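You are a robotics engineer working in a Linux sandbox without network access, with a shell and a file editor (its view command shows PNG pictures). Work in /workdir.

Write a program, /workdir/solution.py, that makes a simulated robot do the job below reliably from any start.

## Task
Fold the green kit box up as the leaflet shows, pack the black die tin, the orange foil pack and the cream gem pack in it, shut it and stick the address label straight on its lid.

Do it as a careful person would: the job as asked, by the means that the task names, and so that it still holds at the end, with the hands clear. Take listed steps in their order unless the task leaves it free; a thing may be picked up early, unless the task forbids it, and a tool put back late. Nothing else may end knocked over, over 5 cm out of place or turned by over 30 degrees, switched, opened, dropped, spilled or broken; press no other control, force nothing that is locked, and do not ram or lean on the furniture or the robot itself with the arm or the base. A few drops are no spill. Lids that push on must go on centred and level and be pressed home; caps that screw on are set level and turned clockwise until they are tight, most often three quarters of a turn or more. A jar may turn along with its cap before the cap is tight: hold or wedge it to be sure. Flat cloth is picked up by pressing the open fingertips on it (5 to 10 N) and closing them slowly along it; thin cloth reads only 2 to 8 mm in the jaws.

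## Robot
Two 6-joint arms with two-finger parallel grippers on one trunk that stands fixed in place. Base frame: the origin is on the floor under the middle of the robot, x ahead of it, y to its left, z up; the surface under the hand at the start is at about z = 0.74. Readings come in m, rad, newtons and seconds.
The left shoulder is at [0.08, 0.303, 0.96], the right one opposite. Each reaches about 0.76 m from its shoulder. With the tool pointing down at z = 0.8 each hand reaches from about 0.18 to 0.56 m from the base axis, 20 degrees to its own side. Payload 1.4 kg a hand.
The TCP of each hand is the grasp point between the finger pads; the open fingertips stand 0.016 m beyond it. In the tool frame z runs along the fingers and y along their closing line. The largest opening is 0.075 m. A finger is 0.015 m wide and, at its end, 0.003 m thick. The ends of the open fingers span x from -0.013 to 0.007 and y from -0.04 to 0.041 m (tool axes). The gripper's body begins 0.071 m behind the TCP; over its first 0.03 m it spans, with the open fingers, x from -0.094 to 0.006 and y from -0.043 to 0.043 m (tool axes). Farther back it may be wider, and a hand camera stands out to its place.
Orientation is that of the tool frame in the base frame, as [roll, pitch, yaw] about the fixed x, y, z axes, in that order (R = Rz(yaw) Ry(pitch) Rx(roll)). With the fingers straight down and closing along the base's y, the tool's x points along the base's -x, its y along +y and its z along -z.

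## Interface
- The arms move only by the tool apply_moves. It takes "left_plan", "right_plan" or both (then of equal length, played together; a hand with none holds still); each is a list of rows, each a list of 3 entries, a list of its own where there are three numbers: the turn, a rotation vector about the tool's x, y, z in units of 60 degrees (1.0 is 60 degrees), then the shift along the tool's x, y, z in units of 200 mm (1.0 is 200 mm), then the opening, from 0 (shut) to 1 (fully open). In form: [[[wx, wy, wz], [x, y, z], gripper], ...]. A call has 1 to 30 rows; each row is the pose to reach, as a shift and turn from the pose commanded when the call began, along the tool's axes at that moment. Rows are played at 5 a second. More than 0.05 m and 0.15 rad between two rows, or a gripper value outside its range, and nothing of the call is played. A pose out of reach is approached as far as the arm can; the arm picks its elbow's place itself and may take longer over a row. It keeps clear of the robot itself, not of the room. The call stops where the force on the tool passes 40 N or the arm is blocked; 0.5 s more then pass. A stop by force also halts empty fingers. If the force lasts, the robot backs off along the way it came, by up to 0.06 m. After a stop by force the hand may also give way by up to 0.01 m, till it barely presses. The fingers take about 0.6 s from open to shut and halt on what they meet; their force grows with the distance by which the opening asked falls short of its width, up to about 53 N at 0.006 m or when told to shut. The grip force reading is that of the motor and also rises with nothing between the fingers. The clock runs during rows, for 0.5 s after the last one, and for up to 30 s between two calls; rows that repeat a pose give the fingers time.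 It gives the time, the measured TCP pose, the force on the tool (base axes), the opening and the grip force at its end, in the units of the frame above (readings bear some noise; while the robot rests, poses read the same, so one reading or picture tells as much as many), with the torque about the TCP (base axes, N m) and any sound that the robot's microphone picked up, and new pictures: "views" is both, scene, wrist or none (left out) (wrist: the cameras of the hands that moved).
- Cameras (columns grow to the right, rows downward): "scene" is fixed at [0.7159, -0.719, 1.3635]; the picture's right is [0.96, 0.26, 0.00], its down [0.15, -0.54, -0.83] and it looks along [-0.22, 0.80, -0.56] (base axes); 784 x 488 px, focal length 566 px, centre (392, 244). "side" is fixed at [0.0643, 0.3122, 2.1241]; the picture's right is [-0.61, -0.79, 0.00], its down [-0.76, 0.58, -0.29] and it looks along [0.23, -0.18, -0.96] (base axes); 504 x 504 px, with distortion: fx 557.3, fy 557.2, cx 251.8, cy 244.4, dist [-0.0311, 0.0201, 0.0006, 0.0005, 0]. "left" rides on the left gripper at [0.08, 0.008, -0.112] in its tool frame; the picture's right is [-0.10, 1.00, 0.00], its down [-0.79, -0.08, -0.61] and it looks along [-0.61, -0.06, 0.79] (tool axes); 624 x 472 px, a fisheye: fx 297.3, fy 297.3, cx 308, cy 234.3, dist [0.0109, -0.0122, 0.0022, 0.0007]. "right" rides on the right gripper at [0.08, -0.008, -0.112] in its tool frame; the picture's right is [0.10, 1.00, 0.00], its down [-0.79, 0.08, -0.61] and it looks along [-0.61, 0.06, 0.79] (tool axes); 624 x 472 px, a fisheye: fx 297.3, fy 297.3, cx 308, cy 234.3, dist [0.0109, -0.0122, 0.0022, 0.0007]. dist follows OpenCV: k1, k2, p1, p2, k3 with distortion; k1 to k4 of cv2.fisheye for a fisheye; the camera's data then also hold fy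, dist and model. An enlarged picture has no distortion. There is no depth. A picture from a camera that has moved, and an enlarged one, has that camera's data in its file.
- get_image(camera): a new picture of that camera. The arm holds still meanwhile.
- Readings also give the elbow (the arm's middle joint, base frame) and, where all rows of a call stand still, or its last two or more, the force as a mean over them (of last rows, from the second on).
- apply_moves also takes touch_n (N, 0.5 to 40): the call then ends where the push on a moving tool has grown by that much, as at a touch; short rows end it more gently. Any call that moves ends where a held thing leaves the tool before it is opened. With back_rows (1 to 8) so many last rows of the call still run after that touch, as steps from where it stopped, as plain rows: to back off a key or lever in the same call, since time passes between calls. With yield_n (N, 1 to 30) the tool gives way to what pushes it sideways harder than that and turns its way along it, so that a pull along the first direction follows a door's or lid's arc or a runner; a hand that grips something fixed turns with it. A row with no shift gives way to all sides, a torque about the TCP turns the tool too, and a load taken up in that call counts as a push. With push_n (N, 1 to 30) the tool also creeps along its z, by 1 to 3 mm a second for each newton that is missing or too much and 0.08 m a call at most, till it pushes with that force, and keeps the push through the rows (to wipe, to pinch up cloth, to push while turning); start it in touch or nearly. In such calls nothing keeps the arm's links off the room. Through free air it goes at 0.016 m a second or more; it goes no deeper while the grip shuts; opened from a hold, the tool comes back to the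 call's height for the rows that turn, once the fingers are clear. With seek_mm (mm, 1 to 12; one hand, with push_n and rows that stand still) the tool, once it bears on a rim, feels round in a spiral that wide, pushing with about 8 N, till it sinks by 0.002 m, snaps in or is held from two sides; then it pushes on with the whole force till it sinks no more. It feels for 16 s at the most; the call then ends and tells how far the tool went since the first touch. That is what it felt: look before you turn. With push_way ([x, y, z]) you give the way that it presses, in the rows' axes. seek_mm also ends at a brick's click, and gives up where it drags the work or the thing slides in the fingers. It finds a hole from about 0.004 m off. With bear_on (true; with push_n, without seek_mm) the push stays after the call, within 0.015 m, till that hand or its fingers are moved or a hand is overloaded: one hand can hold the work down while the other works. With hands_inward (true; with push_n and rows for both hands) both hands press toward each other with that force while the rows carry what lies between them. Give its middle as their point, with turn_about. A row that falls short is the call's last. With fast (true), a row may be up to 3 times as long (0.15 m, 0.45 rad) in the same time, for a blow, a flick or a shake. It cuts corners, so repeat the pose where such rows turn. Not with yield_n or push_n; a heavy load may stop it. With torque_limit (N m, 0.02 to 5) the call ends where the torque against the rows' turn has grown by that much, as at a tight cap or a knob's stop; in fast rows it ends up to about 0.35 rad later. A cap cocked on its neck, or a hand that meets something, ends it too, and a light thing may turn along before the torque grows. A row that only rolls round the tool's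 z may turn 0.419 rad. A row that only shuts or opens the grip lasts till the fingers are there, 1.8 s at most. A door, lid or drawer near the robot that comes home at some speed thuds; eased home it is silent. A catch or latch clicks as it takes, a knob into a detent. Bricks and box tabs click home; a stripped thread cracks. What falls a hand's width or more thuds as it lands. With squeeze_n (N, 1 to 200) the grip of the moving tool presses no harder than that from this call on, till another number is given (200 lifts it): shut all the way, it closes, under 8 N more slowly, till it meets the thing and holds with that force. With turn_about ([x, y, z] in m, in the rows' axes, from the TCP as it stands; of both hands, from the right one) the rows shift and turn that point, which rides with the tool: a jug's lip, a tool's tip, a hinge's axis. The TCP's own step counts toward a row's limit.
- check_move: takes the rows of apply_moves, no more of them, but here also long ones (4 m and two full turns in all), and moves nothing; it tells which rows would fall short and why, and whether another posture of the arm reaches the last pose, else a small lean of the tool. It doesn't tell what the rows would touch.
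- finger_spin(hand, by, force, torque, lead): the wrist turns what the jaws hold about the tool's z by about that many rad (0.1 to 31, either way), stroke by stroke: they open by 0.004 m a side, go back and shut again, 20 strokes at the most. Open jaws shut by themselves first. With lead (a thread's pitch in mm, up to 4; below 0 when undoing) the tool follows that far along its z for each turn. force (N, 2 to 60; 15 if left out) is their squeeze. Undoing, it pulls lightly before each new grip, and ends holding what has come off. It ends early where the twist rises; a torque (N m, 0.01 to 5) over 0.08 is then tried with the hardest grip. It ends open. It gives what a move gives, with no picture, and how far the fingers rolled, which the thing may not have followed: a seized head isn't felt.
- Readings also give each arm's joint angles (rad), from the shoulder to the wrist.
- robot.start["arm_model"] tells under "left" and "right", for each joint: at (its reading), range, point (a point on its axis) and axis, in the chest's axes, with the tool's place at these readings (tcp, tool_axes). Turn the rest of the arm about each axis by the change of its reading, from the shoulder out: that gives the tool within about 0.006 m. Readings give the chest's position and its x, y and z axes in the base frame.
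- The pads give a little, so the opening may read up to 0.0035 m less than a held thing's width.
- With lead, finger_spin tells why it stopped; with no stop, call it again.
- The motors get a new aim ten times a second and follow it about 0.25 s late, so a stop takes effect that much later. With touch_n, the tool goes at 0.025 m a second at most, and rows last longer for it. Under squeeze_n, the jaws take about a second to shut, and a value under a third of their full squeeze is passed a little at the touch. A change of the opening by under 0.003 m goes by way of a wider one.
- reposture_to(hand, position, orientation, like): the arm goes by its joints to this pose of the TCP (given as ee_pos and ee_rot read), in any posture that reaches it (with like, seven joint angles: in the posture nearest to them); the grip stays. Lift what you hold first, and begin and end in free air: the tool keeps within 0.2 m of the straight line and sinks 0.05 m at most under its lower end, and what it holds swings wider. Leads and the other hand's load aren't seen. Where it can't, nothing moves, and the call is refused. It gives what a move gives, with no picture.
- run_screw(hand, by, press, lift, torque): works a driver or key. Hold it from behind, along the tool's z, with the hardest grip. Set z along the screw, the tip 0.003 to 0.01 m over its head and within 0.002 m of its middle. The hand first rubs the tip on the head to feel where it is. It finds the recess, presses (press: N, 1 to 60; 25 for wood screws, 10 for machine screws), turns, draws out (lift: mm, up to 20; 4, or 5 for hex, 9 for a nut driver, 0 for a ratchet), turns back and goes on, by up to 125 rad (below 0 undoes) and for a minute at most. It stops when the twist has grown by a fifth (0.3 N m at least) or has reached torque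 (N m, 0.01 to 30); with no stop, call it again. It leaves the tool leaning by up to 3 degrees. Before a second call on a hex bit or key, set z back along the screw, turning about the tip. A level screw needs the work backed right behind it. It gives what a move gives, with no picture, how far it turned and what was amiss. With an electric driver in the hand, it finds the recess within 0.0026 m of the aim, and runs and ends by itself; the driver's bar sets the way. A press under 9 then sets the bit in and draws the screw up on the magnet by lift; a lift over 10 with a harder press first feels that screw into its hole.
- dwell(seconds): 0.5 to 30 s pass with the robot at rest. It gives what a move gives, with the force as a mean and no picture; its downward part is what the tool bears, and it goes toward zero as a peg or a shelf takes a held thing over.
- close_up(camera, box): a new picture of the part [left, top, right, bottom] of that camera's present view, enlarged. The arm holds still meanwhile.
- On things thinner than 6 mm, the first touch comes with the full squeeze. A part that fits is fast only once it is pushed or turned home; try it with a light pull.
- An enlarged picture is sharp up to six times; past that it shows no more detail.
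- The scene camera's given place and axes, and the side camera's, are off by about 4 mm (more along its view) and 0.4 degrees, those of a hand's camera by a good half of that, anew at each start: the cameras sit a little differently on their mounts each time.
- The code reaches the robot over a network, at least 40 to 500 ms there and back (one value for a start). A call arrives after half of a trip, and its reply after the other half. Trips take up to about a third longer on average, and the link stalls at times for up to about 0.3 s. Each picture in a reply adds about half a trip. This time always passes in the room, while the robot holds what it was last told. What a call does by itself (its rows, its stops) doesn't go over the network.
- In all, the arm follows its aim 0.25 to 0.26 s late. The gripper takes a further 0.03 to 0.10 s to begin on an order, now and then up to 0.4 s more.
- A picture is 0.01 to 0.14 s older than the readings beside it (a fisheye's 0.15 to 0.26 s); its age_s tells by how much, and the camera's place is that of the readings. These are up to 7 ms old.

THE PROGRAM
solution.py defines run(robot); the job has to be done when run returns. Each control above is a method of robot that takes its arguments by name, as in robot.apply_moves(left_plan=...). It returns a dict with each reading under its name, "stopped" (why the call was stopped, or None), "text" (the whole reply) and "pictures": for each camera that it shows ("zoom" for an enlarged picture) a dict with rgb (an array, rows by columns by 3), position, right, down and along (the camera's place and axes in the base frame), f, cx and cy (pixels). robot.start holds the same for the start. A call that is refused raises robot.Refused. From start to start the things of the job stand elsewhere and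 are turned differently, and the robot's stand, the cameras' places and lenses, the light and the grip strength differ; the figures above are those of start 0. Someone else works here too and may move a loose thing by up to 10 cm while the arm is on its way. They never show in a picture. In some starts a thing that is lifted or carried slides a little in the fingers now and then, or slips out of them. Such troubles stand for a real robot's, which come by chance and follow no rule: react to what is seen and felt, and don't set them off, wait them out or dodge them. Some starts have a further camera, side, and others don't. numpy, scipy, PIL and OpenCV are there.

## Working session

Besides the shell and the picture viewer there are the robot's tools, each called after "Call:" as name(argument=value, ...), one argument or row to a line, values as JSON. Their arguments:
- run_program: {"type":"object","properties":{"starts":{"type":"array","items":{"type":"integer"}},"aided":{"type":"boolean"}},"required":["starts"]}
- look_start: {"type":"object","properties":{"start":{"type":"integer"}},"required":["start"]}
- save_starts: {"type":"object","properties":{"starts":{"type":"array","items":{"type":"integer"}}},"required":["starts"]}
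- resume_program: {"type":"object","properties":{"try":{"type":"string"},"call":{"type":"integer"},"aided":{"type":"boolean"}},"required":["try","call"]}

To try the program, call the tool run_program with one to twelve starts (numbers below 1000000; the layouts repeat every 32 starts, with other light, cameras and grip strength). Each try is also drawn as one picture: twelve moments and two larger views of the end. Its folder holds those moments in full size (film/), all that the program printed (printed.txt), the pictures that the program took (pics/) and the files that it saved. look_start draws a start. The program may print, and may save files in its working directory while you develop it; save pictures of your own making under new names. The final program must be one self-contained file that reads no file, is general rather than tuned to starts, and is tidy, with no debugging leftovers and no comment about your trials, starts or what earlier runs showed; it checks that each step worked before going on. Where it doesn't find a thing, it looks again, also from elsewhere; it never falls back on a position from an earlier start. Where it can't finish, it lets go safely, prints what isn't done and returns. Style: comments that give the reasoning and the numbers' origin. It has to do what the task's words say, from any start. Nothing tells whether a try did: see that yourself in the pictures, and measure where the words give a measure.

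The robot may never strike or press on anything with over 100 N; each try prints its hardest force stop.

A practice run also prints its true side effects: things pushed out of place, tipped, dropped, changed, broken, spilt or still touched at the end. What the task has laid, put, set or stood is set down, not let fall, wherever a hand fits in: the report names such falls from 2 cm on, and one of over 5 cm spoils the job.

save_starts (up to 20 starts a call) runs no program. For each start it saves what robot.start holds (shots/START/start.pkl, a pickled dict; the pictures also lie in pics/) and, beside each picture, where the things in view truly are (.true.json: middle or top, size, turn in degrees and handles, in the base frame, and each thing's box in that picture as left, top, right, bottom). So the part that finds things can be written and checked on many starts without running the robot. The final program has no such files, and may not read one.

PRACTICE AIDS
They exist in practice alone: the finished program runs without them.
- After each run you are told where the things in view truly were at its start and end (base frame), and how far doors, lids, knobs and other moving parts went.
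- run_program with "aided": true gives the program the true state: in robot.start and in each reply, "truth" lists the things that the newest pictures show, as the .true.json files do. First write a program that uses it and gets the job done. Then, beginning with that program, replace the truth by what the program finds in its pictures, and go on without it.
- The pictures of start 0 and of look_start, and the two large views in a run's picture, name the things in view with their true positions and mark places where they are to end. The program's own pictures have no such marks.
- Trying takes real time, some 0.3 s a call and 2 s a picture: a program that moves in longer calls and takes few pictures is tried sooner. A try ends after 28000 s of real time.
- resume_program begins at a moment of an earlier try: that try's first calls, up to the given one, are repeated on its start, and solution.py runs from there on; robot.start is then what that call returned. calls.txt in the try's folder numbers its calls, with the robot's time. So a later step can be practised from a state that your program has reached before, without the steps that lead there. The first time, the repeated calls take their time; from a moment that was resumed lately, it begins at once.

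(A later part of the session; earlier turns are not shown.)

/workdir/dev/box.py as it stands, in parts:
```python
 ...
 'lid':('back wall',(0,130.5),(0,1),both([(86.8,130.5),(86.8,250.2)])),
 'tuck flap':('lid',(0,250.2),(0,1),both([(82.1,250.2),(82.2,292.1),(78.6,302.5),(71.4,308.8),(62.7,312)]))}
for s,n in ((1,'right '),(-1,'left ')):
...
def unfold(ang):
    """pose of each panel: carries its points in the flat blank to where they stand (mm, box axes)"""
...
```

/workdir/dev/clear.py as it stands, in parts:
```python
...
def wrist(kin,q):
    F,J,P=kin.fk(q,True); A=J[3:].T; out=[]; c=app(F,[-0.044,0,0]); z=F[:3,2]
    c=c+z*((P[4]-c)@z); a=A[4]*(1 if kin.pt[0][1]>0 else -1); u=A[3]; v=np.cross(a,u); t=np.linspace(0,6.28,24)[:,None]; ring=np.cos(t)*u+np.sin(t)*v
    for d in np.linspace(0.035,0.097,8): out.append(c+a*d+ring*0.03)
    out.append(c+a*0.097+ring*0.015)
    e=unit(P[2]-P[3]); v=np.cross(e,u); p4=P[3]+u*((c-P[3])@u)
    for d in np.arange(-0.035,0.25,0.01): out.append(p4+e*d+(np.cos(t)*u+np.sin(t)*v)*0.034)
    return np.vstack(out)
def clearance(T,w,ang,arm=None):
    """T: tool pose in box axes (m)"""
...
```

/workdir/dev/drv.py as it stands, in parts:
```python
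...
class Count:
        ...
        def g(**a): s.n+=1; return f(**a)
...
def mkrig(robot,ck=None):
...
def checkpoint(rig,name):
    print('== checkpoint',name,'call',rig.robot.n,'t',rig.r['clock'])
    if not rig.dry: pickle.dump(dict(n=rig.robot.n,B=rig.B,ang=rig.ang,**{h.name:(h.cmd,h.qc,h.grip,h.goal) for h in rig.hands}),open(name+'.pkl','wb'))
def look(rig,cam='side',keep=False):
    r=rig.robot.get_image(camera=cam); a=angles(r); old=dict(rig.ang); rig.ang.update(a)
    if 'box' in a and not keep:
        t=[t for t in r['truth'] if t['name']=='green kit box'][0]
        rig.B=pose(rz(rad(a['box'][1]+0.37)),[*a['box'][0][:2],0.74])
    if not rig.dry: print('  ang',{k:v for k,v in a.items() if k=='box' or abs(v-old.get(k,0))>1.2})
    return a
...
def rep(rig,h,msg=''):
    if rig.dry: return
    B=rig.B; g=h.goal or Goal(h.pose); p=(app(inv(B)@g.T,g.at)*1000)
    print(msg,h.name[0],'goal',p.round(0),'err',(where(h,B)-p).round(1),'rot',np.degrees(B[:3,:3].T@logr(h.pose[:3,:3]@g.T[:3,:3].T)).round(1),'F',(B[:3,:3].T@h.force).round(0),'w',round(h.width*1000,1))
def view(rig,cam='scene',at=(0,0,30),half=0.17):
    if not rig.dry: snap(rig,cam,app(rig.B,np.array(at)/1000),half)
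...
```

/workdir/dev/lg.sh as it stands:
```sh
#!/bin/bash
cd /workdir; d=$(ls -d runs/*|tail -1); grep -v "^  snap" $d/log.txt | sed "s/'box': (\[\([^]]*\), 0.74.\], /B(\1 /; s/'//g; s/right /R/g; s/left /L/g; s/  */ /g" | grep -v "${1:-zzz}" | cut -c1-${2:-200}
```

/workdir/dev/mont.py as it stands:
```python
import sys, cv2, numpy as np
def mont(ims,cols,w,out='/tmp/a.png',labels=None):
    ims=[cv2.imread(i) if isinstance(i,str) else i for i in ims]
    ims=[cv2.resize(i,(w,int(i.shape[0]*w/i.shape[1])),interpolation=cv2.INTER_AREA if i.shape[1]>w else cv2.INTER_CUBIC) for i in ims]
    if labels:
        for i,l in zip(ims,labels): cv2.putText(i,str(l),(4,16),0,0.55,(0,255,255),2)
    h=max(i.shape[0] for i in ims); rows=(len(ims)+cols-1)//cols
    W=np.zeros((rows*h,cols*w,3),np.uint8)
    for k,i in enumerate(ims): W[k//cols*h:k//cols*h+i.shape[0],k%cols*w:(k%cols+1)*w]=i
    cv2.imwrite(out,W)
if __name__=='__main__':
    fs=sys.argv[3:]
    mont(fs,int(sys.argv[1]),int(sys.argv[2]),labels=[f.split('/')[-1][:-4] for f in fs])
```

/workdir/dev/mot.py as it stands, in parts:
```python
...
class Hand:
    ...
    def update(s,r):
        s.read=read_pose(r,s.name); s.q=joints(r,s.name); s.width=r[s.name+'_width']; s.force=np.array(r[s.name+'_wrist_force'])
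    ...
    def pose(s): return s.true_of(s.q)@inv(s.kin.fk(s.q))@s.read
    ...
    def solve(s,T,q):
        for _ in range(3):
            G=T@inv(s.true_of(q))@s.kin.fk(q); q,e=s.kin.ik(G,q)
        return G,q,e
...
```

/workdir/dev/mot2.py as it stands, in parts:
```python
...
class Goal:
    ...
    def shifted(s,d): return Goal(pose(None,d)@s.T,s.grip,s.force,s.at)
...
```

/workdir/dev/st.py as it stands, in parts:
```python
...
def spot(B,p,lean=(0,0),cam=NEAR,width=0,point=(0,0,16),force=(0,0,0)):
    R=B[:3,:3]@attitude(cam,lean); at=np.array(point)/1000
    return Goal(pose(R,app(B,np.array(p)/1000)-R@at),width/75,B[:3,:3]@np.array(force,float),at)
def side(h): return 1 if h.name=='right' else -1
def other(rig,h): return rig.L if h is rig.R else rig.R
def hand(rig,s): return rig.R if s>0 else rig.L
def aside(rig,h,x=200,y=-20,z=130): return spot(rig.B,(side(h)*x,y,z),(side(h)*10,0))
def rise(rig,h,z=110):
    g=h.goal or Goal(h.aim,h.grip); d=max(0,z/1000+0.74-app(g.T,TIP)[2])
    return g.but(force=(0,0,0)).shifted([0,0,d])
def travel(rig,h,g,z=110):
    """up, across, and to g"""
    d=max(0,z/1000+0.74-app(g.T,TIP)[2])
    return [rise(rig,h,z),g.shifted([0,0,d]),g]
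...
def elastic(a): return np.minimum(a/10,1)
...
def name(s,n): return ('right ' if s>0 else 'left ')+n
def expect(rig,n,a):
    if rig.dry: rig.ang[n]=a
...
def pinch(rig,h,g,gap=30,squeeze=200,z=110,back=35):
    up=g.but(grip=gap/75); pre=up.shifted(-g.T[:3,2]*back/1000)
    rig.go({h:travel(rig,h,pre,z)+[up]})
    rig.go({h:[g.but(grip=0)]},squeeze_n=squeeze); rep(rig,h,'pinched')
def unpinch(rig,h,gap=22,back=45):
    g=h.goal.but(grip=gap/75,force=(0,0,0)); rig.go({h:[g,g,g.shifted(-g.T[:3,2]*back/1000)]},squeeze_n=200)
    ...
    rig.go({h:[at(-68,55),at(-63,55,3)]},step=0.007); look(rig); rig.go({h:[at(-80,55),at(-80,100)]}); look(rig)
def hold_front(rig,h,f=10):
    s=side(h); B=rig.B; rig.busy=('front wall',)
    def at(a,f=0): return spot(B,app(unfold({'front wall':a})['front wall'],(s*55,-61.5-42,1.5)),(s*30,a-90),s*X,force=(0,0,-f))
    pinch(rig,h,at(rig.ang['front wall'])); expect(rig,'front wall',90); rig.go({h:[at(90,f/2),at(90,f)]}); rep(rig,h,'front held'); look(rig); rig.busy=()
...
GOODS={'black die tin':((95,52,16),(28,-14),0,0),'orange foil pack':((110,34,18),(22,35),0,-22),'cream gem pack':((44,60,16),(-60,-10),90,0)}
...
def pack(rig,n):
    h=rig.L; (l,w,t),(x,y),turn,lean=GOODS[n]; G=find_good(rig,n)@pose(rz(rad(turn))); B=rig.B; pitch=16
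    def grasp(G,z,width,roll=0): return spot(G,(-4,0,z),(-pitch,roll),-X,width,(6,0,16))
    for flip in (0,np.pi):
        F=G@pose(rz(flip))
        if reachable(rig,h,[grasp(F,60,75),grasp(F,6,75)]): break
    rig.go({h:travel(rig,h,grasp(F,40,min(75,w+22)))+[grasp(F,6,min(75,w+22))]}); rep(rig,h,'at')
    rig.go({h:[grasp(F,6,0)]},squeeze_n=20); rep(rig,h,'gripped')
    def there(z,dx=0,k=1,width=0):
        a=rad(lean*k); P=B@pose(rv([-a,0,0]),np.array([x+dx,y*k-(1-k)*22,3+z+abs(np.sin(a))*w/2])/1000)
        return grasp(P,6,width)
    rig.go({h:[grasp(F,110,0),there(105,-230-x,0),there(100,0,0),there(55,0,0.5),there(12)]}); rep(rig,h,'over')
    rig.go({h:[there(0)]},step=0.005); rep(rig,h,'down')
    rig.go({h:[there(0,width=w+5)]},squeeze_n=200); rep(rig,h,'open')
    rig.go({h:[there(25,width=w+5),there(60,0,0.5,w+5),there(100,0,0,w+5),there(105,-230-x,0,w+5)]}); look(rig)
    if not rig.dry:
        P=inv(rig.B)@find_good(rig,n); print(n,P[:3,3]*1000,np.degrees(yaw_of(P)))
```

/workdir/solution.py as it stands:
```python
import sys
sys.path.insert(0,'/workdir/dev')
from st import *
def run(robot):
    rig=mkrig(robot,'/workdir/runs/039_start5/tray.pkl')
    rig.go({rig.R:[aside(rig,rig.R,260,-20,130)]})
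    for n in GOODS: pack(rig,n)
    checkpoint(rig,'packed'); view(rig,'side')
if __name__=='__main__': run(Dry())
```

```bash
cd /workdir && python - <<'E'
s=open('dev/st.py').read()
a=s.index("GOODS={"); b=s.index("\n",a)
s=s[:a]+"GOODS={'black die tin':((95,52,16),(28,-14),0,0,16),'orange foil pack':((110,34,18),(22,35),0,-22,16),'cream gem pack':((44,60,16),(-58,-8),90,-7,8)}"+s[b:]
s=s.replace("B=rig.B; pitch=16","B=rig.B").replace("(x,y),turn,lean=GOODS","(x,y),turn,lean,pitch=GOODS")
open('dev/st.py','w').write(s)
E
python solution.py
```

```text
  call 179 pack 203 left {'finger/front wall': 0}
  call 195 pack 203 left {'finger/front wall': 0}
== checkpoint packed call 197 t 0.0
```

```bash
cd /workdir && sed -i 's/y\*k-(1-k)\*22/y*k-(1-k)*10/' dev/st.py && python solution.py
```

```text
  call 179 pack 203 left {'finger/front wall': 0}
  call 195 pack 203 left {'finger/front wall': 0}
== checkpoint packed call 197 t 0.0
```

Call:
resume_program(
  try="039_start5",
  call=172,
  aided=true,
)

```text
start 5: the program ran to its end; ended at 409 s after 29 calls; force stops 0; side effects: none; picture: runs/045_start5/film.png
truly, at the start (base frame, m): green kit box middle [0.387, 0.028, 0.741], turned -84.0 degrees; black die tin middle [0.506, 0.355, 0.757], turned -84.0 degrees; green kit box inside top [0.391, 0.028, 0.743], turned -84.0 degrees; orange foil pack middle [0.411, 0.351, 0.758], turned -87.0 degrees; cream gem pack middle [0.321, 0.347, 0.757], turned -91.0 degrees; address label middle [0.447, -0.397, 0.815], turned -86.0 degrees; label feeder middle [0.485, -0.394, 0.777], turned -86.0 degrees; green kit box left inner wall middle [0.365, 0.235, 0.741], turned to 0.0 degrees (shut 90.0, open 0.0); green kit box left wall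 top middle [0.369, 0.198, 0.741], turned to 0.0 degrees (shut 90.0, open 0.0); green kit box left outer wall middle [0.373, 0.16, 0.741], turned to 0.0 degrees (shut 90.0, open 0.0); green kit box left front ear middle [0.28, 0.14, 0.741], turned to -0.0 degrees (shut 90.0, open 0.0); kit goods board middle [0.411, 0.351, 0.744], turned -87.0 degrees; green kit box left back ear middle [0.469, 0.16, 0.741], turned to 0.0 degrees (shut 90.0, open 0.0); green kit box right inner wall middle [0.409, -0.179, 0.741], turned to 0.0 degrees (shut 90.0, open 0.0); green kit box front wall middle [0.292, 0.018, 0.741], turned to 0.0 degrees (shut 90.0, open 0.0); green kit box right wall top middle [0.405, -0.142, 0.741], turned to 0.0 degrees (shut 90.0, open 0.0)
truly, at the end (base frame, m): green kit box middle [0.385, 0.001, 0.741], turned -90.0 degrees; black die tin middle [0.366, -0.021, 0.751], turned -92.0 degrees; green kit box inside top [0.389, 0.001, 0.743], turned -90.0 degrees; orange foil pack middle [0.425, -0.018, 0.752], turned -90.0 degrees; cream gem pack middle [0.385, 0.062, 0.751], turned 179.0 degrees; address label middle [0.447, -0.397, 0.815], turned -86.0 degrees; green kit box left lid wing middle [0.46, 0.114, 0.87], turned to 0.3 degrees (shut 90.0, open 0.0); green kit box left wall top middle [0.385, 0.096, 0.811], turned to 89.9 degrees (shut 90.0, open 0.0); green kit box left outer wall middle [0.385, 0.1, 0.776], turned to 89.6 degrees (shut 90.0, open 0.0); green kit box left inner wall middle [0.385, 0.093, 0.777], turned to 89.5 degrees (shut 90.0, open 0.0); green kit box left back ear middle [0.422, 0.096, 0.777], turned to 89.5 degrees (shut 90.0, open 0.0); green kit box left front ear middle [0.35, 0.096, 0.776], turned to 89.5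 degrees (shut 90.0, open 0.0); kit goods board middle [0.411, 0.351, 0.744], turned -87.0 degrees; green kit box right lid wing middle [0.459, -0.112, 0.87], turned to 0.3 degrees (shut 90.0, open 0.0); green kit box right wall top middle [0.385, -0.094, 0.811], turned to 90.3 degrees (shut 90.0, open 0.0); green kit box right outer wall middle [0.385, -0.097, 0.776], turned to 89.6 degrees (shut 90.0, open 0.0)
truly, parts that move: green kit box left inner wall turns from 90 (shut) to 0 (open) degrees: 0 at the start, 0 to 89.5 on the way, 89.5 at the end; green kit box left wall top turns from 90 (shut) to 0 (open) degrees: 0 at the start, 0 to 90 on the way, 89.9 at the end; green kit box left outer wall turns from 90 (shut) to 0 (open) degrees: 0 at the start, 0 to 89.6 on the way, 89.6 at the end; green kit box left front ear turns from 90 (shut) to 0 (open) degrees: -0 at the start, -0 to 89.5 on the way, 89.5 at the end; green kit box left back ear turns from 90 (shut) to 0 (open) degrees: 0 at the start, 0 to 89.5 on the way, 89.5 at the end; green kit box right inner wall turns from 90 (shut) to 0 (open) degrees: 0 at the start, 0 to 89.2 on the way, 89.2 at the end; green kit box front wall turns from 90 (shut) to 0 (open) degrees: 0 at the start, 0 to 89.5 on the way, 88.2 at the end; green kit box right wall top turns from 90 (shut) to 0 (open) degrees: 0 at the start, 0 to 90.3 on the way, 90.3 at the end
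```

```bash
cd /workdir && dev/lg.sh 'zzz' 160; d=$(ls -d runs/*|tail -1); python dev/mont.py 1 600 $d/pics/*zoom.png
```

```text
at l goal [-353. 111. 17.] err [ 0.1 -0.7 1.1] rot [0.1 0.5 0.1] F [ 1. -2. 2.] w 74.1
gripped l goal [-353. 111. 17.] err [ 1.1 -1.6 0.3] rot [-0.1 0.2 0.1] F [ 1. -4. 1.] w 51.7
over l goal [ 30. -14. 23.] err [-1.1 -1.9 -0.6] rot [-0.1 -0. -0.3] F [1. 0. 1.] w 51.7
down l goal [ 30. -14. 11.] err [-0.7 -1.2 0.6] rot [-0.1 -0. -0.3] F [-2. -1. 1.] w 51.7
open l goal [ 30. -14. 11.] err [-0.7 -1.5 0.2] rot [-0.2 -0. -0.3] F [-0. 0. 0.] w 56.8
 ang {B(0.385, 0.0 -92.0, 0)}
black die tin [23.2467 -8.3421 3. ] 0.6299999999999988
at l goal [-350. 16. 17.] err [ 0.5 -0.5 1.1] rot [-0.1 0.3 0.3] F [-0. 1. 2.] w 56.8
gripped l goal [-350. 16. 17.] err [ 2. -0.9 0.3] rot [-0.1 0.1 0.1] F [-0. -2. -0.] w 33.1
over l goal [24. 32. 28.] err [ 1.3 -0.7 0.9] rot [-0.5 -0.2 0.3] F [-4. -3. 2.] w 33.1
down l goal [24. 32. 16.] err [1.8 5.5 5.7] rot [ 1.2 -0.2 0.2] F [-1. 0. 2.] w 32.9
open l goal [24. 32. 16.] err [1.4 4.1 3.7] rot [ 0.7 -0. -0.2] F [-1. -1. 1.] w 39.1
 ang {B(0.388, 0.0 -92.0, 0)}
orange foil pack [19.8537 40.5812 3. ] 0.6299999999999988
at l goal [-345. -75. 16.] err [0.7 2.5 4. ] rot [-0. -0.2 -0.3] F [-1. -1. 2.] w 75.0
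gripped l goal [-345. -75. 16.] err [-0.2 2.3 3.5] rot [ 0.1 -0.2 0. ] F [ 0. -1. -0.] w 58.7
over l goal [-56. -9. 25.] err [ 0.1 -1. 1.2] rot [-0.4 -0.1 -0.1] F [-1. -0. 2.] w 58.7
down l goal [-56. -9. 13.] err [1.4 2.7 3.2] rot [ 0.2 -0.2 0. ] F [0. 1. 4.] w 58.7
open l goal [-56. -9. 13.] err [0.9 3. 2.1] rot [ 0.5 -0.1 -0.1] F [-1. -0. 1.] w 64.6
 ang {B(0.385, 0.001 -90.0, 0)}
cream gem pack [-60.9987 0.3939 3. ] -91.37000000000002
== checkpoint packed call 200 t 406.3
```

```bash
cd /workdir
sed -i "s/(28,-14),0,0,16)/(28,-10),0,2,16)/; s/(22,35),0,-22,16)/(22,36),0,-22,16)/; s/(-58,-8),90,-7,8)/(-58,-3),90,-3,8)/" dev/st.py
cat >> dev/st.py <<'E'
def wing(rig,s,to=172,peek=True):
    h=hand(rig,s); B=rig.B; n=name(s,'lid wing'); rig.busy=(n,); b0=rig.ang['back wall']; l0=rig.ang.get('lid',0)
    def at(a,r=48,off=3,push=1,give=1):
        K=[0,15,60,90,120,170]
        F=unfold({'back wall':b0+give*np.interp(a,K,[0,90-b0,90-b0,88-b0,84-b0,84-b0]),'lid':l0+give*np.interp(a,K,[0,6,3,0,-3,-8]),n:a})[n]
        return spot(B,app(F,(s*(86.8+r),130.5+62,-off)),(s*55,-np.interp(a,[60,170],[0,30])),s*X,0,force=F[:3,2]*push*4*elastic(a))
    rig.go({h:[rise(rig,h,130),spot(B,(s*185,-10,135),(s*40,0),s*X),at(0,95,18),at(0,50,18)]})
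    arc=np.linspace(0,to,14)
    for part in np.array_split(arc,4 if peek else 1):
        rig.go({h:[at(a) for a in part]}); rep(rig,h,'wing %d'%part[-1]); look(rig,h.name,True)
    rig.robot.dwell(seconds=3)
    rig.go({h:[at(a,push=0,give=0.3) for a in np.linspace(to-20,75,5)]+[at(75,off=50,push=0,give=0)]}); expect(rig,n,95); rig.busy=(); look(rig)
def wings(rig):
    for s in (-1,1):
        h=hand(rig,s); o=other(rig,h)
        rig.go({h:[rise(rig,h),aside(rig,h)]}); hold_front(rig,o,12); wing(rig,s); rig.busy=('front wall',); unpinch(rig,o); rig.busy=()
        rig.go({o:[rise(rig,o),aside(rig,o,y=-40)]}); look(rig)
E
cat > solution.py <<'E'
import sys
sys.path.insert(0,'/workdir/dev')
from st import *
def run(robot):
    rig=mkrig(robot,'/workdir/runs/045_start5/packed.pkl')
    wings(rig)
    checkpoint(rig,'wings'); view(rig,'scene',(0,0,90))
if __name__=='__main__': run(Dry())
E
python solution.py
```

```text
  call 213 wing 216 left {'finger/lid': 2, 'tip/lid': 0}
  call 233 wing 216 right {'finger/lid': 2, 'tip/lid': 0}
== checkpoint wings call 240 t 0.0
```

Call:
resume_program(
  try="045_start5",
  call=200,
  aided=true,
)

```text
start 5: the program ran to its end; ended at 484 s after 41 calls; force stops 0; side effects: none; picture: runs/046_start5/film.png
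truly, at the start (base frame, m): green kit box middle [0.387, 0.028, 0.741], turned -84.0 degrees; black die tin middle [0.506, 0.355, 0.757], turned -84.0 degrees; green kit box inside top [0.391, 0.028, 0.743], turned -84.0 degrees; orange foil pack middle [0.411, 0.351, 0.758], turned -87.0 degrees; cream gem pack middle [0.321, 0.347, 0.757], turned -91.0 degrees; address label middle [0.447, -0.397, 0.815], turned -86.0 degrees; label feeder middle [0.485, -0.394, 0.777], turned -86.0 degrees; green kit box left inner wall middle [0.365, 0.235, 0.741], turned to 0.0 degrees (shut 90.0, open 0.0); green kit box left wall top middle [0.369, 0.198, 0.741], turned to 0.0 degrees (shut 90.0, open 0.0); green kit box left outer wall middle [0.373, 0.16, 0.741], turned to 0.0 degrees (shut 90.0, open 0.0); green kit box left front ear middle [0.28, 0.14, 0.741], turned to -0.0 degrees (shut 90.0, open 0.0); kit goods board middle [0.411, 0.351, 0.744], turned -87.0 degrees; green kit box left back ear middle [0.469, 0.16, 0.741], turned to 0.0 degrees (shut 90.0, open 0.0); green kit box right inner wall middle [0.409, -0.179, 0.741], turned to 0.0 degrees (shut 90.0, open 0.0); green kit box front wall middle [0.292, 0.018, 0.741], turned to 0.0 degrees (shut 90.0, open 0.0); green kit box right wall top middle [0.405, -0.142, 0.741], turned to 0.0 degrees (shut 90.0, open 0.0)
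truly, at the end (base frame, m): green kit box middle [0.392, 0.004, 0.741], turned -89.0 degrees; black die tin middle [0.372, -0.019, 0.751], turned -91.0 degrees; green kit box inside top [0.396, 0.004, 0.743], turned -89.0 degrees; orange foil pack middle [0.432, -0.015, 0.752], turned -89.0 degrees; cream gem pack middle [0.392, 0.065, 0.751], turned 179.0 degrees; address label middle [0.447, -0.397, 0.815], turned -86.0 degrees; green kit box right lid wing middle [0.443, -0.078, 0.873], turned to 100.9 degrees (shut 90.0, open 0.0); green kit box right wall top middle [0.393, -0.092, 0.811], turned to 90.1 degrees (shut 90.0, open 0.0); green kit box right back ear middle [0.43, -0.091, 0.777], turned to 89.5 degrees (shut 90.0, open 0.0); green kit box left wall top middle [0.391, 0.099, 0.811], turned to 89.8 degrees (shut 90.0, open 0.0); green kit box right outer wall middle [0.393, -0.095, 0.776], turned to 89.6 degrees (shut 90.0, open 0.0); green kit box right inner wall middle [0.393, -0.088, 0.777], turned to 89.3 degrees (shut 90.0, open 0.0); green kit box left lid wing middle [0.442, 0.086, 0.873], turned to 100.6 degrees (shut 90.0, open 0.0); green kit box left front ear middle [0.357, 0.099, 0.775], turned to 89.5 degrees (shut 90.0, open 0.0); green kit box left outer wall middle [0.391, 0.102, 0.776], turned to 89.6 degrees (shut 90.0, open 0.0); green kit box right front ear middle [0.359, -0.092, 0.775], turned to 89.5 degrees (shut 90.0, open 0.0)
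truly, parts that move: green kit box left inner wall turns from 90 (shut) to 0 (open) degrees: 0 at the start, 0 to 89.6 on the way, 89.6 at the end; green kit box left wall top turns from 90 (shut) to 0 (open) degrees: 0 at the start, 0 to 90 on the way, 89.8 at the end; green kit box left outer wall turns from 90 (shut) to 0 (open) degrees: 0 at the start, 0 to 89.6 on the way, 89.6 at the end; green kit box left front ear turns from 90 (shut) to 0 (open) degrees: -0 at the start, -0 to 89.5 on the way, 89.5 at the end; green kit box left back ear turns from 90 (shut) to 0 (open) degrees: 0 at the start, 0 to 89.5 on the way, 89.5 at the end; green kit box right inner wall turns from 90 (shut) to 0 (open) degrees: 0 at the start, 0 to 89.3 on the way, 89.3 at the end; green kit box front wall turns from 90 (shut) to 0 (open) degrees: 0 at the start, 0 to 89.9 on the way, 89.7 at the end; green kit box right wall top turns from 90 (shut) to 0 (open) degrees: 0 at the start, 0 to 90.3 on the way, 90.1 at the end
```

```bash
cd /workdir && dev/lg.sh 'zzz' 160; d=$(ls -d runs/*|tail -1); python dev/mont.py 1 700 $d/pics/*zoom.png
```

```text
pinched r goal [ 55. -62. 43.] err [-0.8 -1.6 0.3] rot [-0.2 0.2 0.3] F [ 1. -3. 1.] w 2.5
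front held r goal [ 55. -62. 43.] err [ 1.3 -1.4 -1. ] rot [ 0.2 -0.3 0.2] F [-0. -1. 14.] w 2.5
 ang {B(0.386, 0.001 -90.0, 0)}
wing 39 l goal [-127. 29. 130.] err [ 1.8 0. -1.2] rot [-0.3 -0.3 -0.1] F [-3. 7. -2.] w 0.0
 ang {B(0.386, 0.002 -90.0, 1), Llid wing: 34.1}
wing 92 l goal [-89. 19. 134.] err [2.7 1.7 1.5] rot [ 0.6 0. -0.4] F [-2. 5. -2.] w 0.0
 ang {B(0.386, 0.002 -90.0, 1), Llid wing: 99.8, lid: 2.9}
wing 132 l goal [-58. 42. 138.] err [1.4 3.5 3.1] rot [1.4 0.1 0.2] F [-2. 1. 1.] w 0.0
 ang {B(0.387, 0.001 -90.0, 0), Llid wing: 137.4, lid: -2.3}
wing 172 l goal [-40. 73. 133.] err [-2.2 0.2 -0.6] rot [-0.1 0.4 0.6] F [-3. -7. 1.] w 0.0
 ang {B(0.387, 0.001 -90.0, 0), Llid wing: 172.0, lid: -9.5}
 ang {B(0.387, 0.001 -90.0, 0), Llid wing: 100.7}
 ang {B(0.387, 0.001 -90.0, 0)}
pinched l goal [-55. -62. 43.] err [ 5.5 1.8 -0.8] rot [-0.3 -0. -0.2] F [-1. -2. 2.] w 2.3
front held l goal [-55. -62. 43.] err [ 2.7 1.5 -1.5] rot [ 0.4 0.1 -0.1] F [4. 4. 6.] w 2.3
 ang {B(0.39, 0.001 -91.0, 0)}
wing 39 r goal [127. 40. 135.] err [-1.5 -3. -0.8] rot [-0.7 0.4 0.1] F [ 1. 7. -2.] w 0.0
 ang {B(0.389, 0.001 -91.0, 0), Rlid wing: 36.2}
wing 92 r goal [ 89. 30. 141.] err [-0.8 0.5 0.6] rot [0.6 0.3 0.4] F [ 3. 4. -1.] w 0.0
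 ang {B(0.389, 0.001 -91.0, 0), Rlid wing: 93.3, lid: 2.8}
wing 132 r goal [ 58. 53. 141.] err [1.1 1.6 1.8] rot [ 0.7 -0.2 0.1] F [ 2. -3. 2.] w 0.0
 ang {B(0.39, 0.003 -90.0, 0), Rlid wing: 138.7, lid: -4.4}
wing 172 r goal [ 40. 83. 131.] err [ 1.4 -2.2 -3.3] rot [-1. -0.3 -0.1] F [ 0. -2. 3.] w 0.0
 ang {B(0.392, 0.004 -89.0, 0), Rlid wing: 172.0, lid: -14.6}
 ang {B(0.392, 0.004 -89.0, 0), Rlid wing: 100.9}
 ang {B(0.392, 0.004 -89.0, 0)}
== checkpoint wings call 240 t 482.4
```

View /tmp/a.png

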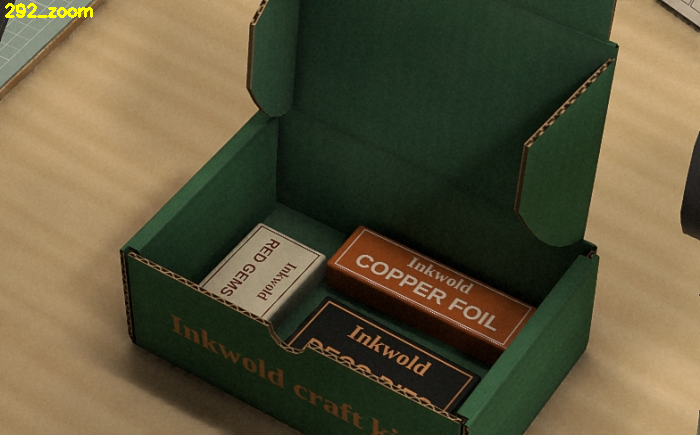

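```bash
cd /workdir
cat >> dev/st.py <<'E'
def lidframe(b,l,f): return unfold({'back wall':b,'lid':l,'tuck flap':f})
def flap(rig,h,to=95):
    s=side(h); B=rig.B; rig.busy=('tuck flap',)
    def at(b,l,f,down=0):
        return spot(B,app(lidframe(b,l,f)['tuck flap'],(s*50,250.2+24,1.5)),(s*55,90-b-l-f),s*X,0,force=(0,0,-down))
    def run(states):
        if rig.dry:
            for b,l,f,d in states: rig.ang.update({'back wall':b,'lid':l,'tuck flap':f}); rig.go({h:[at(b,l,f,d)]})
        else: rig.go({h:[at(*x) for x in states]}); rep(rig,h,'flap'); look(rig,h.name,True)
    pinch(rig,h,at(rig.ang['back wall'],rig.ang['lid'],0),gap=40,z=200,back=45)
    run([(90,3,0,6),(90,8,0,10)])
    run([(90,8,f,10) for f in np.linspace(0,to,9)[1:]]); rig.robot.dwell(seconds=2)
    run([(90,8+42*t,to-(to-50)*t,10-4*t) for t in np.linspace(0,1,6)[1:]])
def shut(rig,h,to=112,peek=True):
    s=side(h); o=other(rig,h); B=rig.B; rig.busy=('tuck flap','lid')
    def top(l,off=0,f=0,v=55):
        F=lidframe(90,l,0)['lid']; return spot(B,app(F,(-s*45,130.5+v,-off)),(-s*35,0),-s*X,0,force=F[:3,2]*f)
    def push(l,f,off=3,n=0,r=38):
        F=lidframe(90,l,f)['tuck flap']; return spot(B,app(F,(s*45,250.2+r,-off)),(s*45,-np.interp(f-90+l,[0,80],[0,25])),s*X,0,force=F[:3,2]*n)
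    rig.go({o:travel(rig,o,top(50,25),170)+[top(50,2)]}); rep(rig,o,'on lid')
    unpinch(rig,h,gap=24,back=60); look(rig,o.name,True)
    rig.go({h:[h.goal.shifted([0,0,0.04]).but(grip=0),push(50,50,30)]})
    for part in ([(50,50,0),(50,70,3),(50,90,5)],[(52,to-8,7),(54,to,8)],[(60,to,8),(66,to-2,7)]):
        if rig.dry: rig.ang.update({'lid':part[-1][0],'tuck flap':part[-1][1]})
        rig.go({h:[push(l,f,n=n) for l,f,n in part],o:[top(l,0,5) for l,f,n in part]}); rep(rig,h,'push'); rep(rig,o,'push'); look(rig,h.name,True)
    rig.go({h:[push(66,100,25),push(66,100,40).shifted([0,0,0.04]),aside(rig,h,200,-80,140)]}); look(rig,o.name,True)
    for part in ([(74,8),(82,12)],[(90,14),(92,20)]):
        if rig.dry: rig.ang.update({'lid':90,'tuck flap':90})
        rig.go({o:[top(l,0,f) for l,f in part]},step=0.006); rep(rig,o,'down'); look(rig,o.name,True)
    rig.robot.dwell(seconds=5)
    rig.go({o:[top(90,30),aside(rig,o)]}); look(rig); rig.robot.dwell(seconds=20); look(rig)
E
cat > solution.py <<'E'
import sys
sys.path.insert(0,'/workdir/dev')
from st import *
def run(robot):
    rig=mkrig(robot,'/workdir/runs/046_start5/wings.pkl')
    flap(rig,rig.R); checkpoint(rig,'flap'); shut(rig,rig.R)
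    checkpoint(rig,'shut'); view(rig,'scene',(0,0,90))
if __name__=='__main__': run(Dry())
E
python solution.py
```

```text
Traceback (most recent call last):
  File "/workdir/solution.py", line 8, in <module>
    if __name__=='__main__': run(Dry())
                             ~~~^^^^^^^
  File "/workdir/solution.py", line 6, in run
    flap(rig,rig.R); checkpoint(rig,'flap'); shut(rig,rig.R)
    ~~~~^^^^^^^^^^^
  File "/workdir/dev/st.py", line 233, in flap
    pinch(rig,h,at(rig.ang['back wall'],rig.ang['lid'],0),gap=40,z=200,back=45)
    ~~~~~^^^^^^^^^^^^^^^^^^^^^^^^^^^^^^^^^^^^^^^^^^^^^^^^^^^^^^^^^^^^^^^^^^^^^^
  File "/workdir/dev/st.py", line 105, in pinch
    rig.go({h:travel(rig,h,pre,z)+[up]})
    ~~~~~~^^^^^^^^^^^^^^^^^^^^^^^^^^^^^^
  File "/workdir/dev/mot2.py", line 28, in go
    r=s.go1(paths,**opt)
  File "/workdir/dev/mot2.py", line 44, in go1
    for j in range(1,k+1): part[h].append(s.command(h,cur[h][2].toward(nxt[h],j/k),part[h][-1][1]))
                                          ~~~~~~~~~^^^^^^^^^^^^^^^^^^^^^^^^^^^^^^^^^^^^^^^^^^^^^^^
  File "/workdir/dev/mot2.py", line 21, in command
    if e>1e-3: raise RuntimeError(f'{h.name} cannot reach {g.T[:3,3]} {e:.3f} {q}')
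               ^^^^^^^^^^^^^^^^^^^^^^^^^^^^^^^^^^^^^^^^^^^^^^^^^^^^^^^^^^^^^^^^^^^^
RuntimeError: right cannot reach [ 0.5032 -0.11    0.9707] 0.056 [ 0.1684  1.1481  0.2323  1.5359  0.6144 -1.2725]
```

```bash
cd /workdir && cat > /tmp/r.py <<'E'
import sys; sys.path.insert(0,'/workdir/dev')
from st import *
rig=mkrig(Dry(),'/workdir/runs/046_start5/wings.pkl'); print(rig.R.kin.lim, rig.ang)
def ok(h,g):
    best=None
    for q0 in (h.qc,np.array([0,1,1,0.5,0.9*side(h),-1.2*side(h)])):
        G,q,e=h.solve(g.T,q0)
        if e<1e-3: return int(np.degrees(np.minimum(q-h.kin.lim[:,0],h.kin.lim[:,1]-q).min()))
    return -1
for h in (rig.R,rig.L):
  s=side(h)
  for X0 in (0.37,0.39):
   for Y0 in (-0.1,-0.02,0.06):
    B=pose(rz(-np.pi/2),[X0,Y0,0.74]); out=[]
    for pitch in (40,55,70,80,90):
        out.append([ok(h,spot(B,app(lidframe(b,l,f)['tuck flap'],(s*50,250.2+24,1.5)),(s*pitch,90-b-l-f),s*X,0)) for b,l,f in ((84,-3,0),(90,0,0),(90,10,0),(90,8,50),(90,8,95),(90,50,50))])
    print(h.name,X0,Y0,out)
E
python /tmp/r.py
```

```text
[[-2.5831  3.0194]
 [-1.5359  2.0595]
 [ 0.0349  3.0543]
 [-1.5359  1.5359]
 [ 0.0349  3.1067]
 [-2.0595  2.0595]] {'box': ([0.392, 0.004, 0.741], -89.0, 0), 'right outer wall': 89.6, 'left outer wall': 89.6, 'right wall top': 90.1, 'left wall top': 89.8, 'right inner wall': 89.3, 'right front ear': 89.5, 'left back ear': 89.5, 'left front ear': 89.5, 'left inner wall': 89.6, 'right back ear': 89.5, 'front wall': 89.7, 'back wall': 84.4, 'right lid wing': 100.9, 'lid': -14.6, 'left lid wing': 100.6, 'tuck flap': -0.7}
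right 0.37 -0.1 [[1, 20, 36, 17, -1, -1], [6, 23, 35, 18, -1, -1], [6, 19, 19, 18, -1, -1], [-1, 9, 9, 6, -1, -1], [-1, -1, -1, -1, -1, -1]]
right 0.37 -0.02 [[8, 28, 45, 24, -1, -1], [23, 37, 40, 21, -1, -1], [20, 22, 24, 23, -1, -1], [11, 12, 14, 20, -1, -1], [6, 7, 7, 7, -1, -1]]
right 0.37 0.06 [[8, 31, 49, 36, -1, -1], [34, 42, 47, 31, -1, -1], [25, 29, 33, 30, -1, -1], [18, 21, 25, 25, -1, -1], [16, 18, 20, 11, -1, -1]]
right 0.39 -0.1 [[-1, 17, 35, 21, -1, -1], [2, 21, 35, 22, -1, -1], [3, 19, 19, 18, -1, -1], [-1, 9, 9, 6, -1, -1], [-1, -1, -1, -1, -1, -1]]
right 0.39 -0.02 [[1, 25, 43, 28, -1, -1], [18, 37, 40, 25, -1, -1], [20, 21, 24, 27, -1, -1], [11, 12, 14, 20, -1, -1], [6, 6, 7, 8, -1, -1]]
right 0.39 0.06 [[-1, 28, 46, 39, -1, -1], [29, 41, 46, 34, -1, -1], [24, 28, 32, 34, -1, -1], [18, 21, 24, 28, -1, -1], [16, 17, 19, 13, 1, -1]]
left 0.37 -0.1 [[9, 36, 53, 42, -1, -1], [38, 44, 50, 35, -1, -1], [27, 32, 37, 31, -1, -1], [22, 26, 30, 21, -1, -1], [21, 23, 20, 8, -1, -1]]
left 0.37 -0.02 [[14, 34, 51, 28, -1, -1], [34, 39, 43, 24, -1, -1], [21, 24, 28, 24, -1, -1], [14, 16, 19, 22, -1, -1], [11, 12, 14, 3, -1, -1]]
left 0.37 0.06 [[9, 28, 44, 19, -1, -1], [19, 35, 37, 17, -1, -1], [18, 19, 20, 20, -1, -1], [8, 9, 9, 12, -1, -1], [0, 0, 0, -1, -1, -1]]
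left 0.39 -0.1 [[-1, 31, 50, 45, -1, -1], [37, 43, 49, 39, -1, -1], [27, 31, 36, 33, -1, -1], [22, 25, 29, 24, -1, -1], [20, 22, 22, 11, -1, -1]]
left 0.39 -0.02 [[7, 31, 49, 31, -1, -1], [29, 38, 43, 27, -1, -1], [21, 24, 27, 28, -1, -1], [13, 16, 18, 24, -1, -1], [11, 12, 13, 6, -1, -1]]
left 0.39 0.06 [[4, 25, 43, 22, -1, -1], [15, 33, 37, 21, -1, -1], [18, 19, 20, 24, -1, -1], [8, 9, 9, 12, -1, -1], [0, 0, 0, -1, -1, -1]]
```

```bash
cd /workdir
python - <<'E'
s=open('/workdir/dev/st.py').read()
a=s.index("def flap(rig")
s=s[:a]+'''def states(rig,h,names,rows,at,msg,more=None):
    if rig.dry:
        for x in rows: rig.ang.update(dict(zip(names,x))); rig.go({h:[at(*x)],**({more[0]:[more[1](*x)]} if more else {})})
    else:
        rig.go({h:[at(*x) for x in rows],**({more[0]:[more[1](*x) for x in rows]} if more else {})}); rep(rig,h,msg); look(rig,h.name,True)
def flap(rig,h,to=108):
    s=side(h); o=other(rig,h); B=rig.B; rig.busy=('lid',)
    def held(b,l,down=0): return spot(B,app(lidframe(b,l,0)['lid'],(-s*68,130.5+58,1.5)),(-s*70,90-b-l),-s*X,0,force=(0,0,-down))
    def at(f,off=3,push=1):
        F=lidframe(89,0,f)['tuck flap']; return spot(B,app(F,(s*15,250.2+48,-off)),(s*50,-np.interp(f,[0,60],[8,25])),s*X,0,force=F[:3,2]*push*6*elastic(f))
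    pinch(rig,o,held(rig.ang['back wall'],rig.ang['lid']),gap=44,z=140,back=95); rig.go({o:[held(89,0,6)]}); expect(rig,'back wall',89); look(rig,o.name,True)
    rig.busy=('lid','tuck flap')
    rig.go({h:[rise(rig,h,130),at(0,20).shifted(B[:3,:3]@[s*0.12,-0.06,0]),at(0,20).shifted(B[:3,:3]@[s*0.10,0,0]),at(0,20)]})
    for part in np.array_split(np.linspace(0,to,10),2): states(rig,h,['tuck flap'],[(f,) for f in part],at,'flap')
    rig.go({h:[at(f,push=0) for f in np.linspace(to-15,50,4)]+[at(50,25,0)]}); expect(rig,'tuck flap',58)
    rig.go({h:[h.goal.shifted(B[:3,:3]@[s*0.13,0,0]),aside(rig,h)]}); look(rig)
    unpinch(rig,o,gap=30,back=100); rig.busy=(); rig.go({o:[aside(rig,o)]}); look(rig)
def shut(rig,h,to=110):
    s=side(h); o=other(rig,h); B=rig.B; rig.busy=('tuck flap','lid'); N=['back wall','lid','tuck flap']
    def top(b,l,f=0,n=5,off=0,v=60):
        F=lidframe(b,l,0)['lid']; return spot(B,app(F,(-s*45,130.5+v,-off)),(-s*35,0),-s*X,0,force=F[:3,2]*n)
    def push(b,l,f,n=0,off=2,r=36):
        F=lidframe(b,l,f)['tuck flap']; return spot(B,app(F,(s*30,250.2+r,-off)),(s*40,-np.interp(l,[0,50],[15,35])),s*X,0,force=F[:3,2]*n)
    b,l,f=[rig.ang[n] for n in N]
    rig.go({h:travel(rig,h,push(b,l,f,0,20),240)})
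    states(rig,h,N,[(b,l,f,0),(b,l,90,4),(88,0,95,5)],push,'pressed')
    states(rig,h,N,[(90,a,95,5) for a in (10,20,30,40,47)],push,'lowered')
    rig.go({o:travel(rig,o,top(90,47,0,0,25),170)+[top(90,47,0,0,2)]}); rep(rig,o,'on lid')
    hold=(o,lambda b,l,f,n: top(b,l))
    states(rig,h,N,[(90,52,to-6,6),(90,57,to,7)],push,'push',hold); rep(rig,o)
    states(rig,h,N,[(90,62,to,7),(90,67,to-3,7)],push,'push',hold); rep(rig,o)
    rig.go({h:[push(90,67,100,0,25),push(90,67,100,0,40).shifted([0,0,0.04]),aside(rig,h,200,-80,140)]}); look(rig,o.name,True)
    for part in ([(90,74,100,8),(90,82,95,12)],[(90,90,90,14),(90,92,90,20)]): states(rig,o,N,part,top,'down')
    rig.robot.dwell(seconds=5)
    rig.go({o:[top(90,90,0,0,30),aside(rig,o)]}); look(rig); rig.robot.dwell(seconds=20); look(rig)
'''
s=s.replace("(s*55,-np.interp(a,[60,170],[0,30]))","(s*55,-np.interp(a,[20,90],[10,45]))").replace("np.interp(a,K,[0,6,3,0,-3,-8])","np.interp(a,K,[0,4,3,0,-2,-4])").replace("def wing(rig,s,to=172","def wing(rig,s,to=160")
open('/workdir/dev/st.py','w').write(s)
E
cat > solution.py <<'E'
import sys
sys.path.insert(0,'/workdir/dev')
from st import *
def run(robot):
    rig=mkrig(robot,'/workdir/runs/045_start5/packed.pkl')
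    flap(rig,rig.R); checkpoint(rig,'flap'); wings(rig); checkpoint(rig,'wings'); view(rig,'scene',(0,0,120)); shut(rig,rig.R)
    checkpoint(rig,'shut'); view(rig,'scene',(0,0,60))
if __name__=='__main__': run(Dry())
E
python solution.py 2>&1 | tail -30
```

```text
== checkpoint flap call 221 t 0.0
  call 223 pinch 105 right {'finger/tuck flap': 0, 'arm/tuck flap': 0}
  call 224 pinch 106 right {'arm/tuck flap': 0}
  call 225 hold_front 175 right {'arm/tuck flap': 0}
  call 234 wing 216 left {'finger/tuck flap': 0, 'tip/lid': 0}
  call 239 unpinch 108 right {'arm/tuck flap': 0}
  call 243 pinch 105 left {'arm/tuck flap': 3}
  call 244 pinch 106 left {'arm/tuck flap': 3}
  call 245 hold_front 175 left {'arm/tuck flap': 3}
  call 254 wing 216 right {'finger/tuck flap': 0, 'tip/lid': 0}
  call 259 unpinch 108 left {'arm/tuck flap': 3}
== checkpoint wings call 261 t 0.0
== checkpoint shut call 286 t 0.0
```

```bash
cd /workdir && cat > /tmp/r.py <<'E'
import sys; sys.path.insert(0,'/workdir/dev')
from st import *
from clear import clearance,wrist
rig=mkrig(Dry(),'/workdir/runs/045_start5/packed.pkl')
def ok(h,g):
    for q0 in (h.qc,np.array([0,1,1,0.5,1.57-0.9*side(h),-1.2*side(h)])):
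        G,q,e=h.solve(g.T,q0)
        if e<1e-3: return int(np.degrees(np.minimum(q-h.kin.lim[:,0],h.kin.lim[:,1]-q).min())),q
    return -1,q
s=1;h=rig.R;n='right lid wing'
for pitch,roll in ((55,45),(65,45),(70,40),(55,55),(45,55),(75,30)):
    out=[]
    for a in (60,90,110,130,145,160):
        A=dict(rig.ang); A.update({'tuck flap':60,n:a,'back wall':86,'lid':0}); F=unfold(A)[n]; r=[]
        for Y0 in (-0.1,0.06):
            B=pose(rz(-np.pi/2),[0.385,Y0,0.74])
            g=spot(B,app(F,(s*(86.8+48),130.5+58,-3)),(s*pitch,-roll),s*X,0); m,q=ok(h,g); r.append(m)
        c=clearance(inv(B)@g.T,0,A,app(inv(B),wrist(h.kin,q)))
        out.append((r,{k[0][0]+k[1][-6:]:int(v) for k,v in c.items() if v<10 and k!=('tip',n)}))
    print(pitch,roll,out)
E
python /tmp/r.py
```

```text
55 45 [([18, 29], {}), ([25, 30], {}), ([25, 32], {}), ([26, 35], {}), ([28, 38], {}), ([30, 42], {})]
65 45 [([2, 30], {}), ([14, 30], {}), ([21, 32], {}), ([23, 35], {}), ([25, 38], {}), ([26, 40], {})]
70 40 [([-1, 32], {}), ([3, 32], {}), ([14, 34], {}), ([17, 37], {}), ([18, 39], {}), ([19, 41], {})]
55 55 [([19, 24], {}), ([18, 25], {}), ([18, 27], {}), ([19, 31], {}), ([21, 34], {}), ([23, 36], {})]
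45 55 [([17, 25], {}), ([14, 26], {}), ([15, 29], {}), ([16, 32], {}), ([18, 36], {}), ([21, 39], {})]
75 30 [([-1, 24], {}), ([-1, 28], {}), ([2, 31], {}), ([12, 32], {}), ([13, 33], {}), ([13, 33], {'fk flap': 7, 'fd wing': 9})]
```

```bash
cd /workdir && python - <<'E'
s=open('/workdir/dev/st.py').read()
s=s.replace("def hold_front(rig,h,f=10):","def hold_front(rig,h,f=10,x=55,v=42,lean=30):").replace("(s*55,-61.5-42,1.5)),(s*30,a-90)","(s*x,-61.5-v,1.5)),(s*lean,a-90)").replace("hold_front(rig,o,12)","hold_front(rig,o,12,38,47,50)")
open('/workdir/dev/st.py','w').write(s)
E
python solution.py 2>&1 | tail -30
```

```text
== checkpoint flap call 221 t 0.0
  call 234 wing 216 left {'finger/tuck flap': 0, 'tip/lid': 0}
  call 254 wing 216 right {'finger/tuck flap': 0, 'tip/lid': 0}
== checkpoint wings call 261 t 0.0
== checkpoint shut call 286 t 0.0
```

Call:
resume_program(
  try="045_start5",
  call=200,
  aided=true,
)

```text
start 5: the program ran to its end; ended at 572 s after 78 calls; force stops 1, the hardest at 44 N; side effects: none; picture: runs/047_start5/film.png
truly, at the start (base frame, m): green kit box middle [0.387, 0.028, 0.741], turned -84.0 degrees; black die tin middle [0.506, 0.355, 0.757], turned -84.0 degrees; green kit box inside top [0.391, 0.028, 0.743], turned -84.0 degrees; orange foil pack middle [0.411, 0.351, 0.758], turned -87.0 degrees; cream gem pack middle [0.321, 0.347, 0.757], turned -91.0 degrees; address label middle [0.447, -0.397, 0.815], turned -86.0 degrees; label feeder middle [0.485, -0.394, 0.777], turned -86.0 degrees; green kit box left inner wall middle [0.365, 0.235, 0.741], turned to 0.0 degrees (shut 90.0, open 0.0); green kit box left wall top middle [0.369, 0.198, 0.741], turned to 0.0 degrees (shut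 90.0, open 0.0); green kit box left outer wall middle [0.373, 0.16, 0.741], turned to 0.0 degrees (shut 90.0, open 0.0); green kit box left front ear middle [0.28, 0.14, 0.741], turned to -0.0 degrees (shut 90.0, open 0.0); kit goods board middle [0.411, 0.351, 0.744], turned -87.0 degrees; green kit box left back ear middle [0.469, 0.16, 0.741], turned to 0.0 degrees (shut 90.0, open 0.0); green kit box right inner wall middle [0.409, -0.179, 0.741], turned to 0.0 degrees (shut 90.0, open 0.0); green kit box front wall middle [0.292, 0.018, 0.741], turned to 0.0 degrees (shut 90.0, open 0.0); green kit box right wall top middle [0.405, -0.142, 0.741], turned to 0.0 degrees (shut 90.0, open 0.0)
truly, at the end (base frame, m): green kit box middle [0.394, 0.013, 0.741], turned -82.0 degrees; black die tin middle [0.377, -0.009, 0.751], turned -83.0 degrees; green kit box inside top [0.398, 0.014, 0.743], turned -82.0 degrees; orange foil pack middle [0.438, 0.002, 0.752], turned -81.0 degrees; cream gem pack middle [0.384, 0.075, 0.751], turned -173.0 degrees; address label middle [0.447, -0.397, 0.815], turned -86.0 degrees; green kit box left lid wing middle [0.384, 0.098, 0.829], turned to 94.7 degrees (shut 90.0, open 0.0); green kit box left wall top middle [0.381, 0.108, 0.811], turned to 89.6 degrees (shut 90.0, open 0.0); green kit box left outer wall middle [0.38, 0.111, 0.776], turned to 89.6 degrees (shut 90.0, open 0.0); green kit box left inner wall middle [0.381, 0.104, 0.777], turned to 89.8 degrees (shut 90.0, open 0.0); green kit box left front ear middle [0.347, 0.103, 0.775], turned to 89.5 degrees (shut 90.0, open 0.0); green kit box right wall top middle [0.407, -0.081, 0.811], turned to 89.9 degrees (shut 90.0, open 0.0); green kit box right lid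 wing middle [0.407, -0.07, 0.829], turned to 96.6 degrees (shut 90.0, open 0.0); green kit box right front ear middle [0.373, -0.085, 0.775], turned to 89.5 degrees (shut 90.0, open 0.0); green kit box lid middle [0.412, 0.016, 0.849], turned to 53.3 degrees (shut 90.0, open 0.0); green kit box right outer wall middle [0.407, -0.084, 0.776], turned to 89.6 degrees (shut 90.0, open 0.0)
truly, parts that move: green kit box left inner wall turns from 90 (shut) to 0 (open) degrees: 0 at the start, 0 to 89.8 on the way, 89.8 at the end; green kit box left wall top turns from 90 (shut) to 0 (open) degrees: 0 at the start, 0 to 89.9 on the way, 89.6 at the end; green kit box left outer wall turns from 90 (shut) to 0 (open) degrees: 0 at the start, 0 to 89.6 on the way, 89.6 at the end; green kit box left front ear turns from 90 (shut) to 0 (open) degrees: -0 at the start, -0 to 89.6 on the way, 89.5 at the end; green kit box left back ear turns from 90 (shut) to 0 (open) degrees: 0 at the start, 0 to 89.5 on the way, 89.5 at the end; green kit box right inner wall turns from 90 (shut) to 0 (open) degrees: 0 at the start, 0 to 89.4 on the way, 89.4 at the end; green kit box front wall turns from 90 (shut) to 0 (open) degrees: 0 at the start, 0 to 91.1 on the way, 90.3 at the end; green kit box right wall top turns from 90 (shut) to 0 (open) degrees: 0 at the start, 0 to 90.3 on the way, 89.9 at the end
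```

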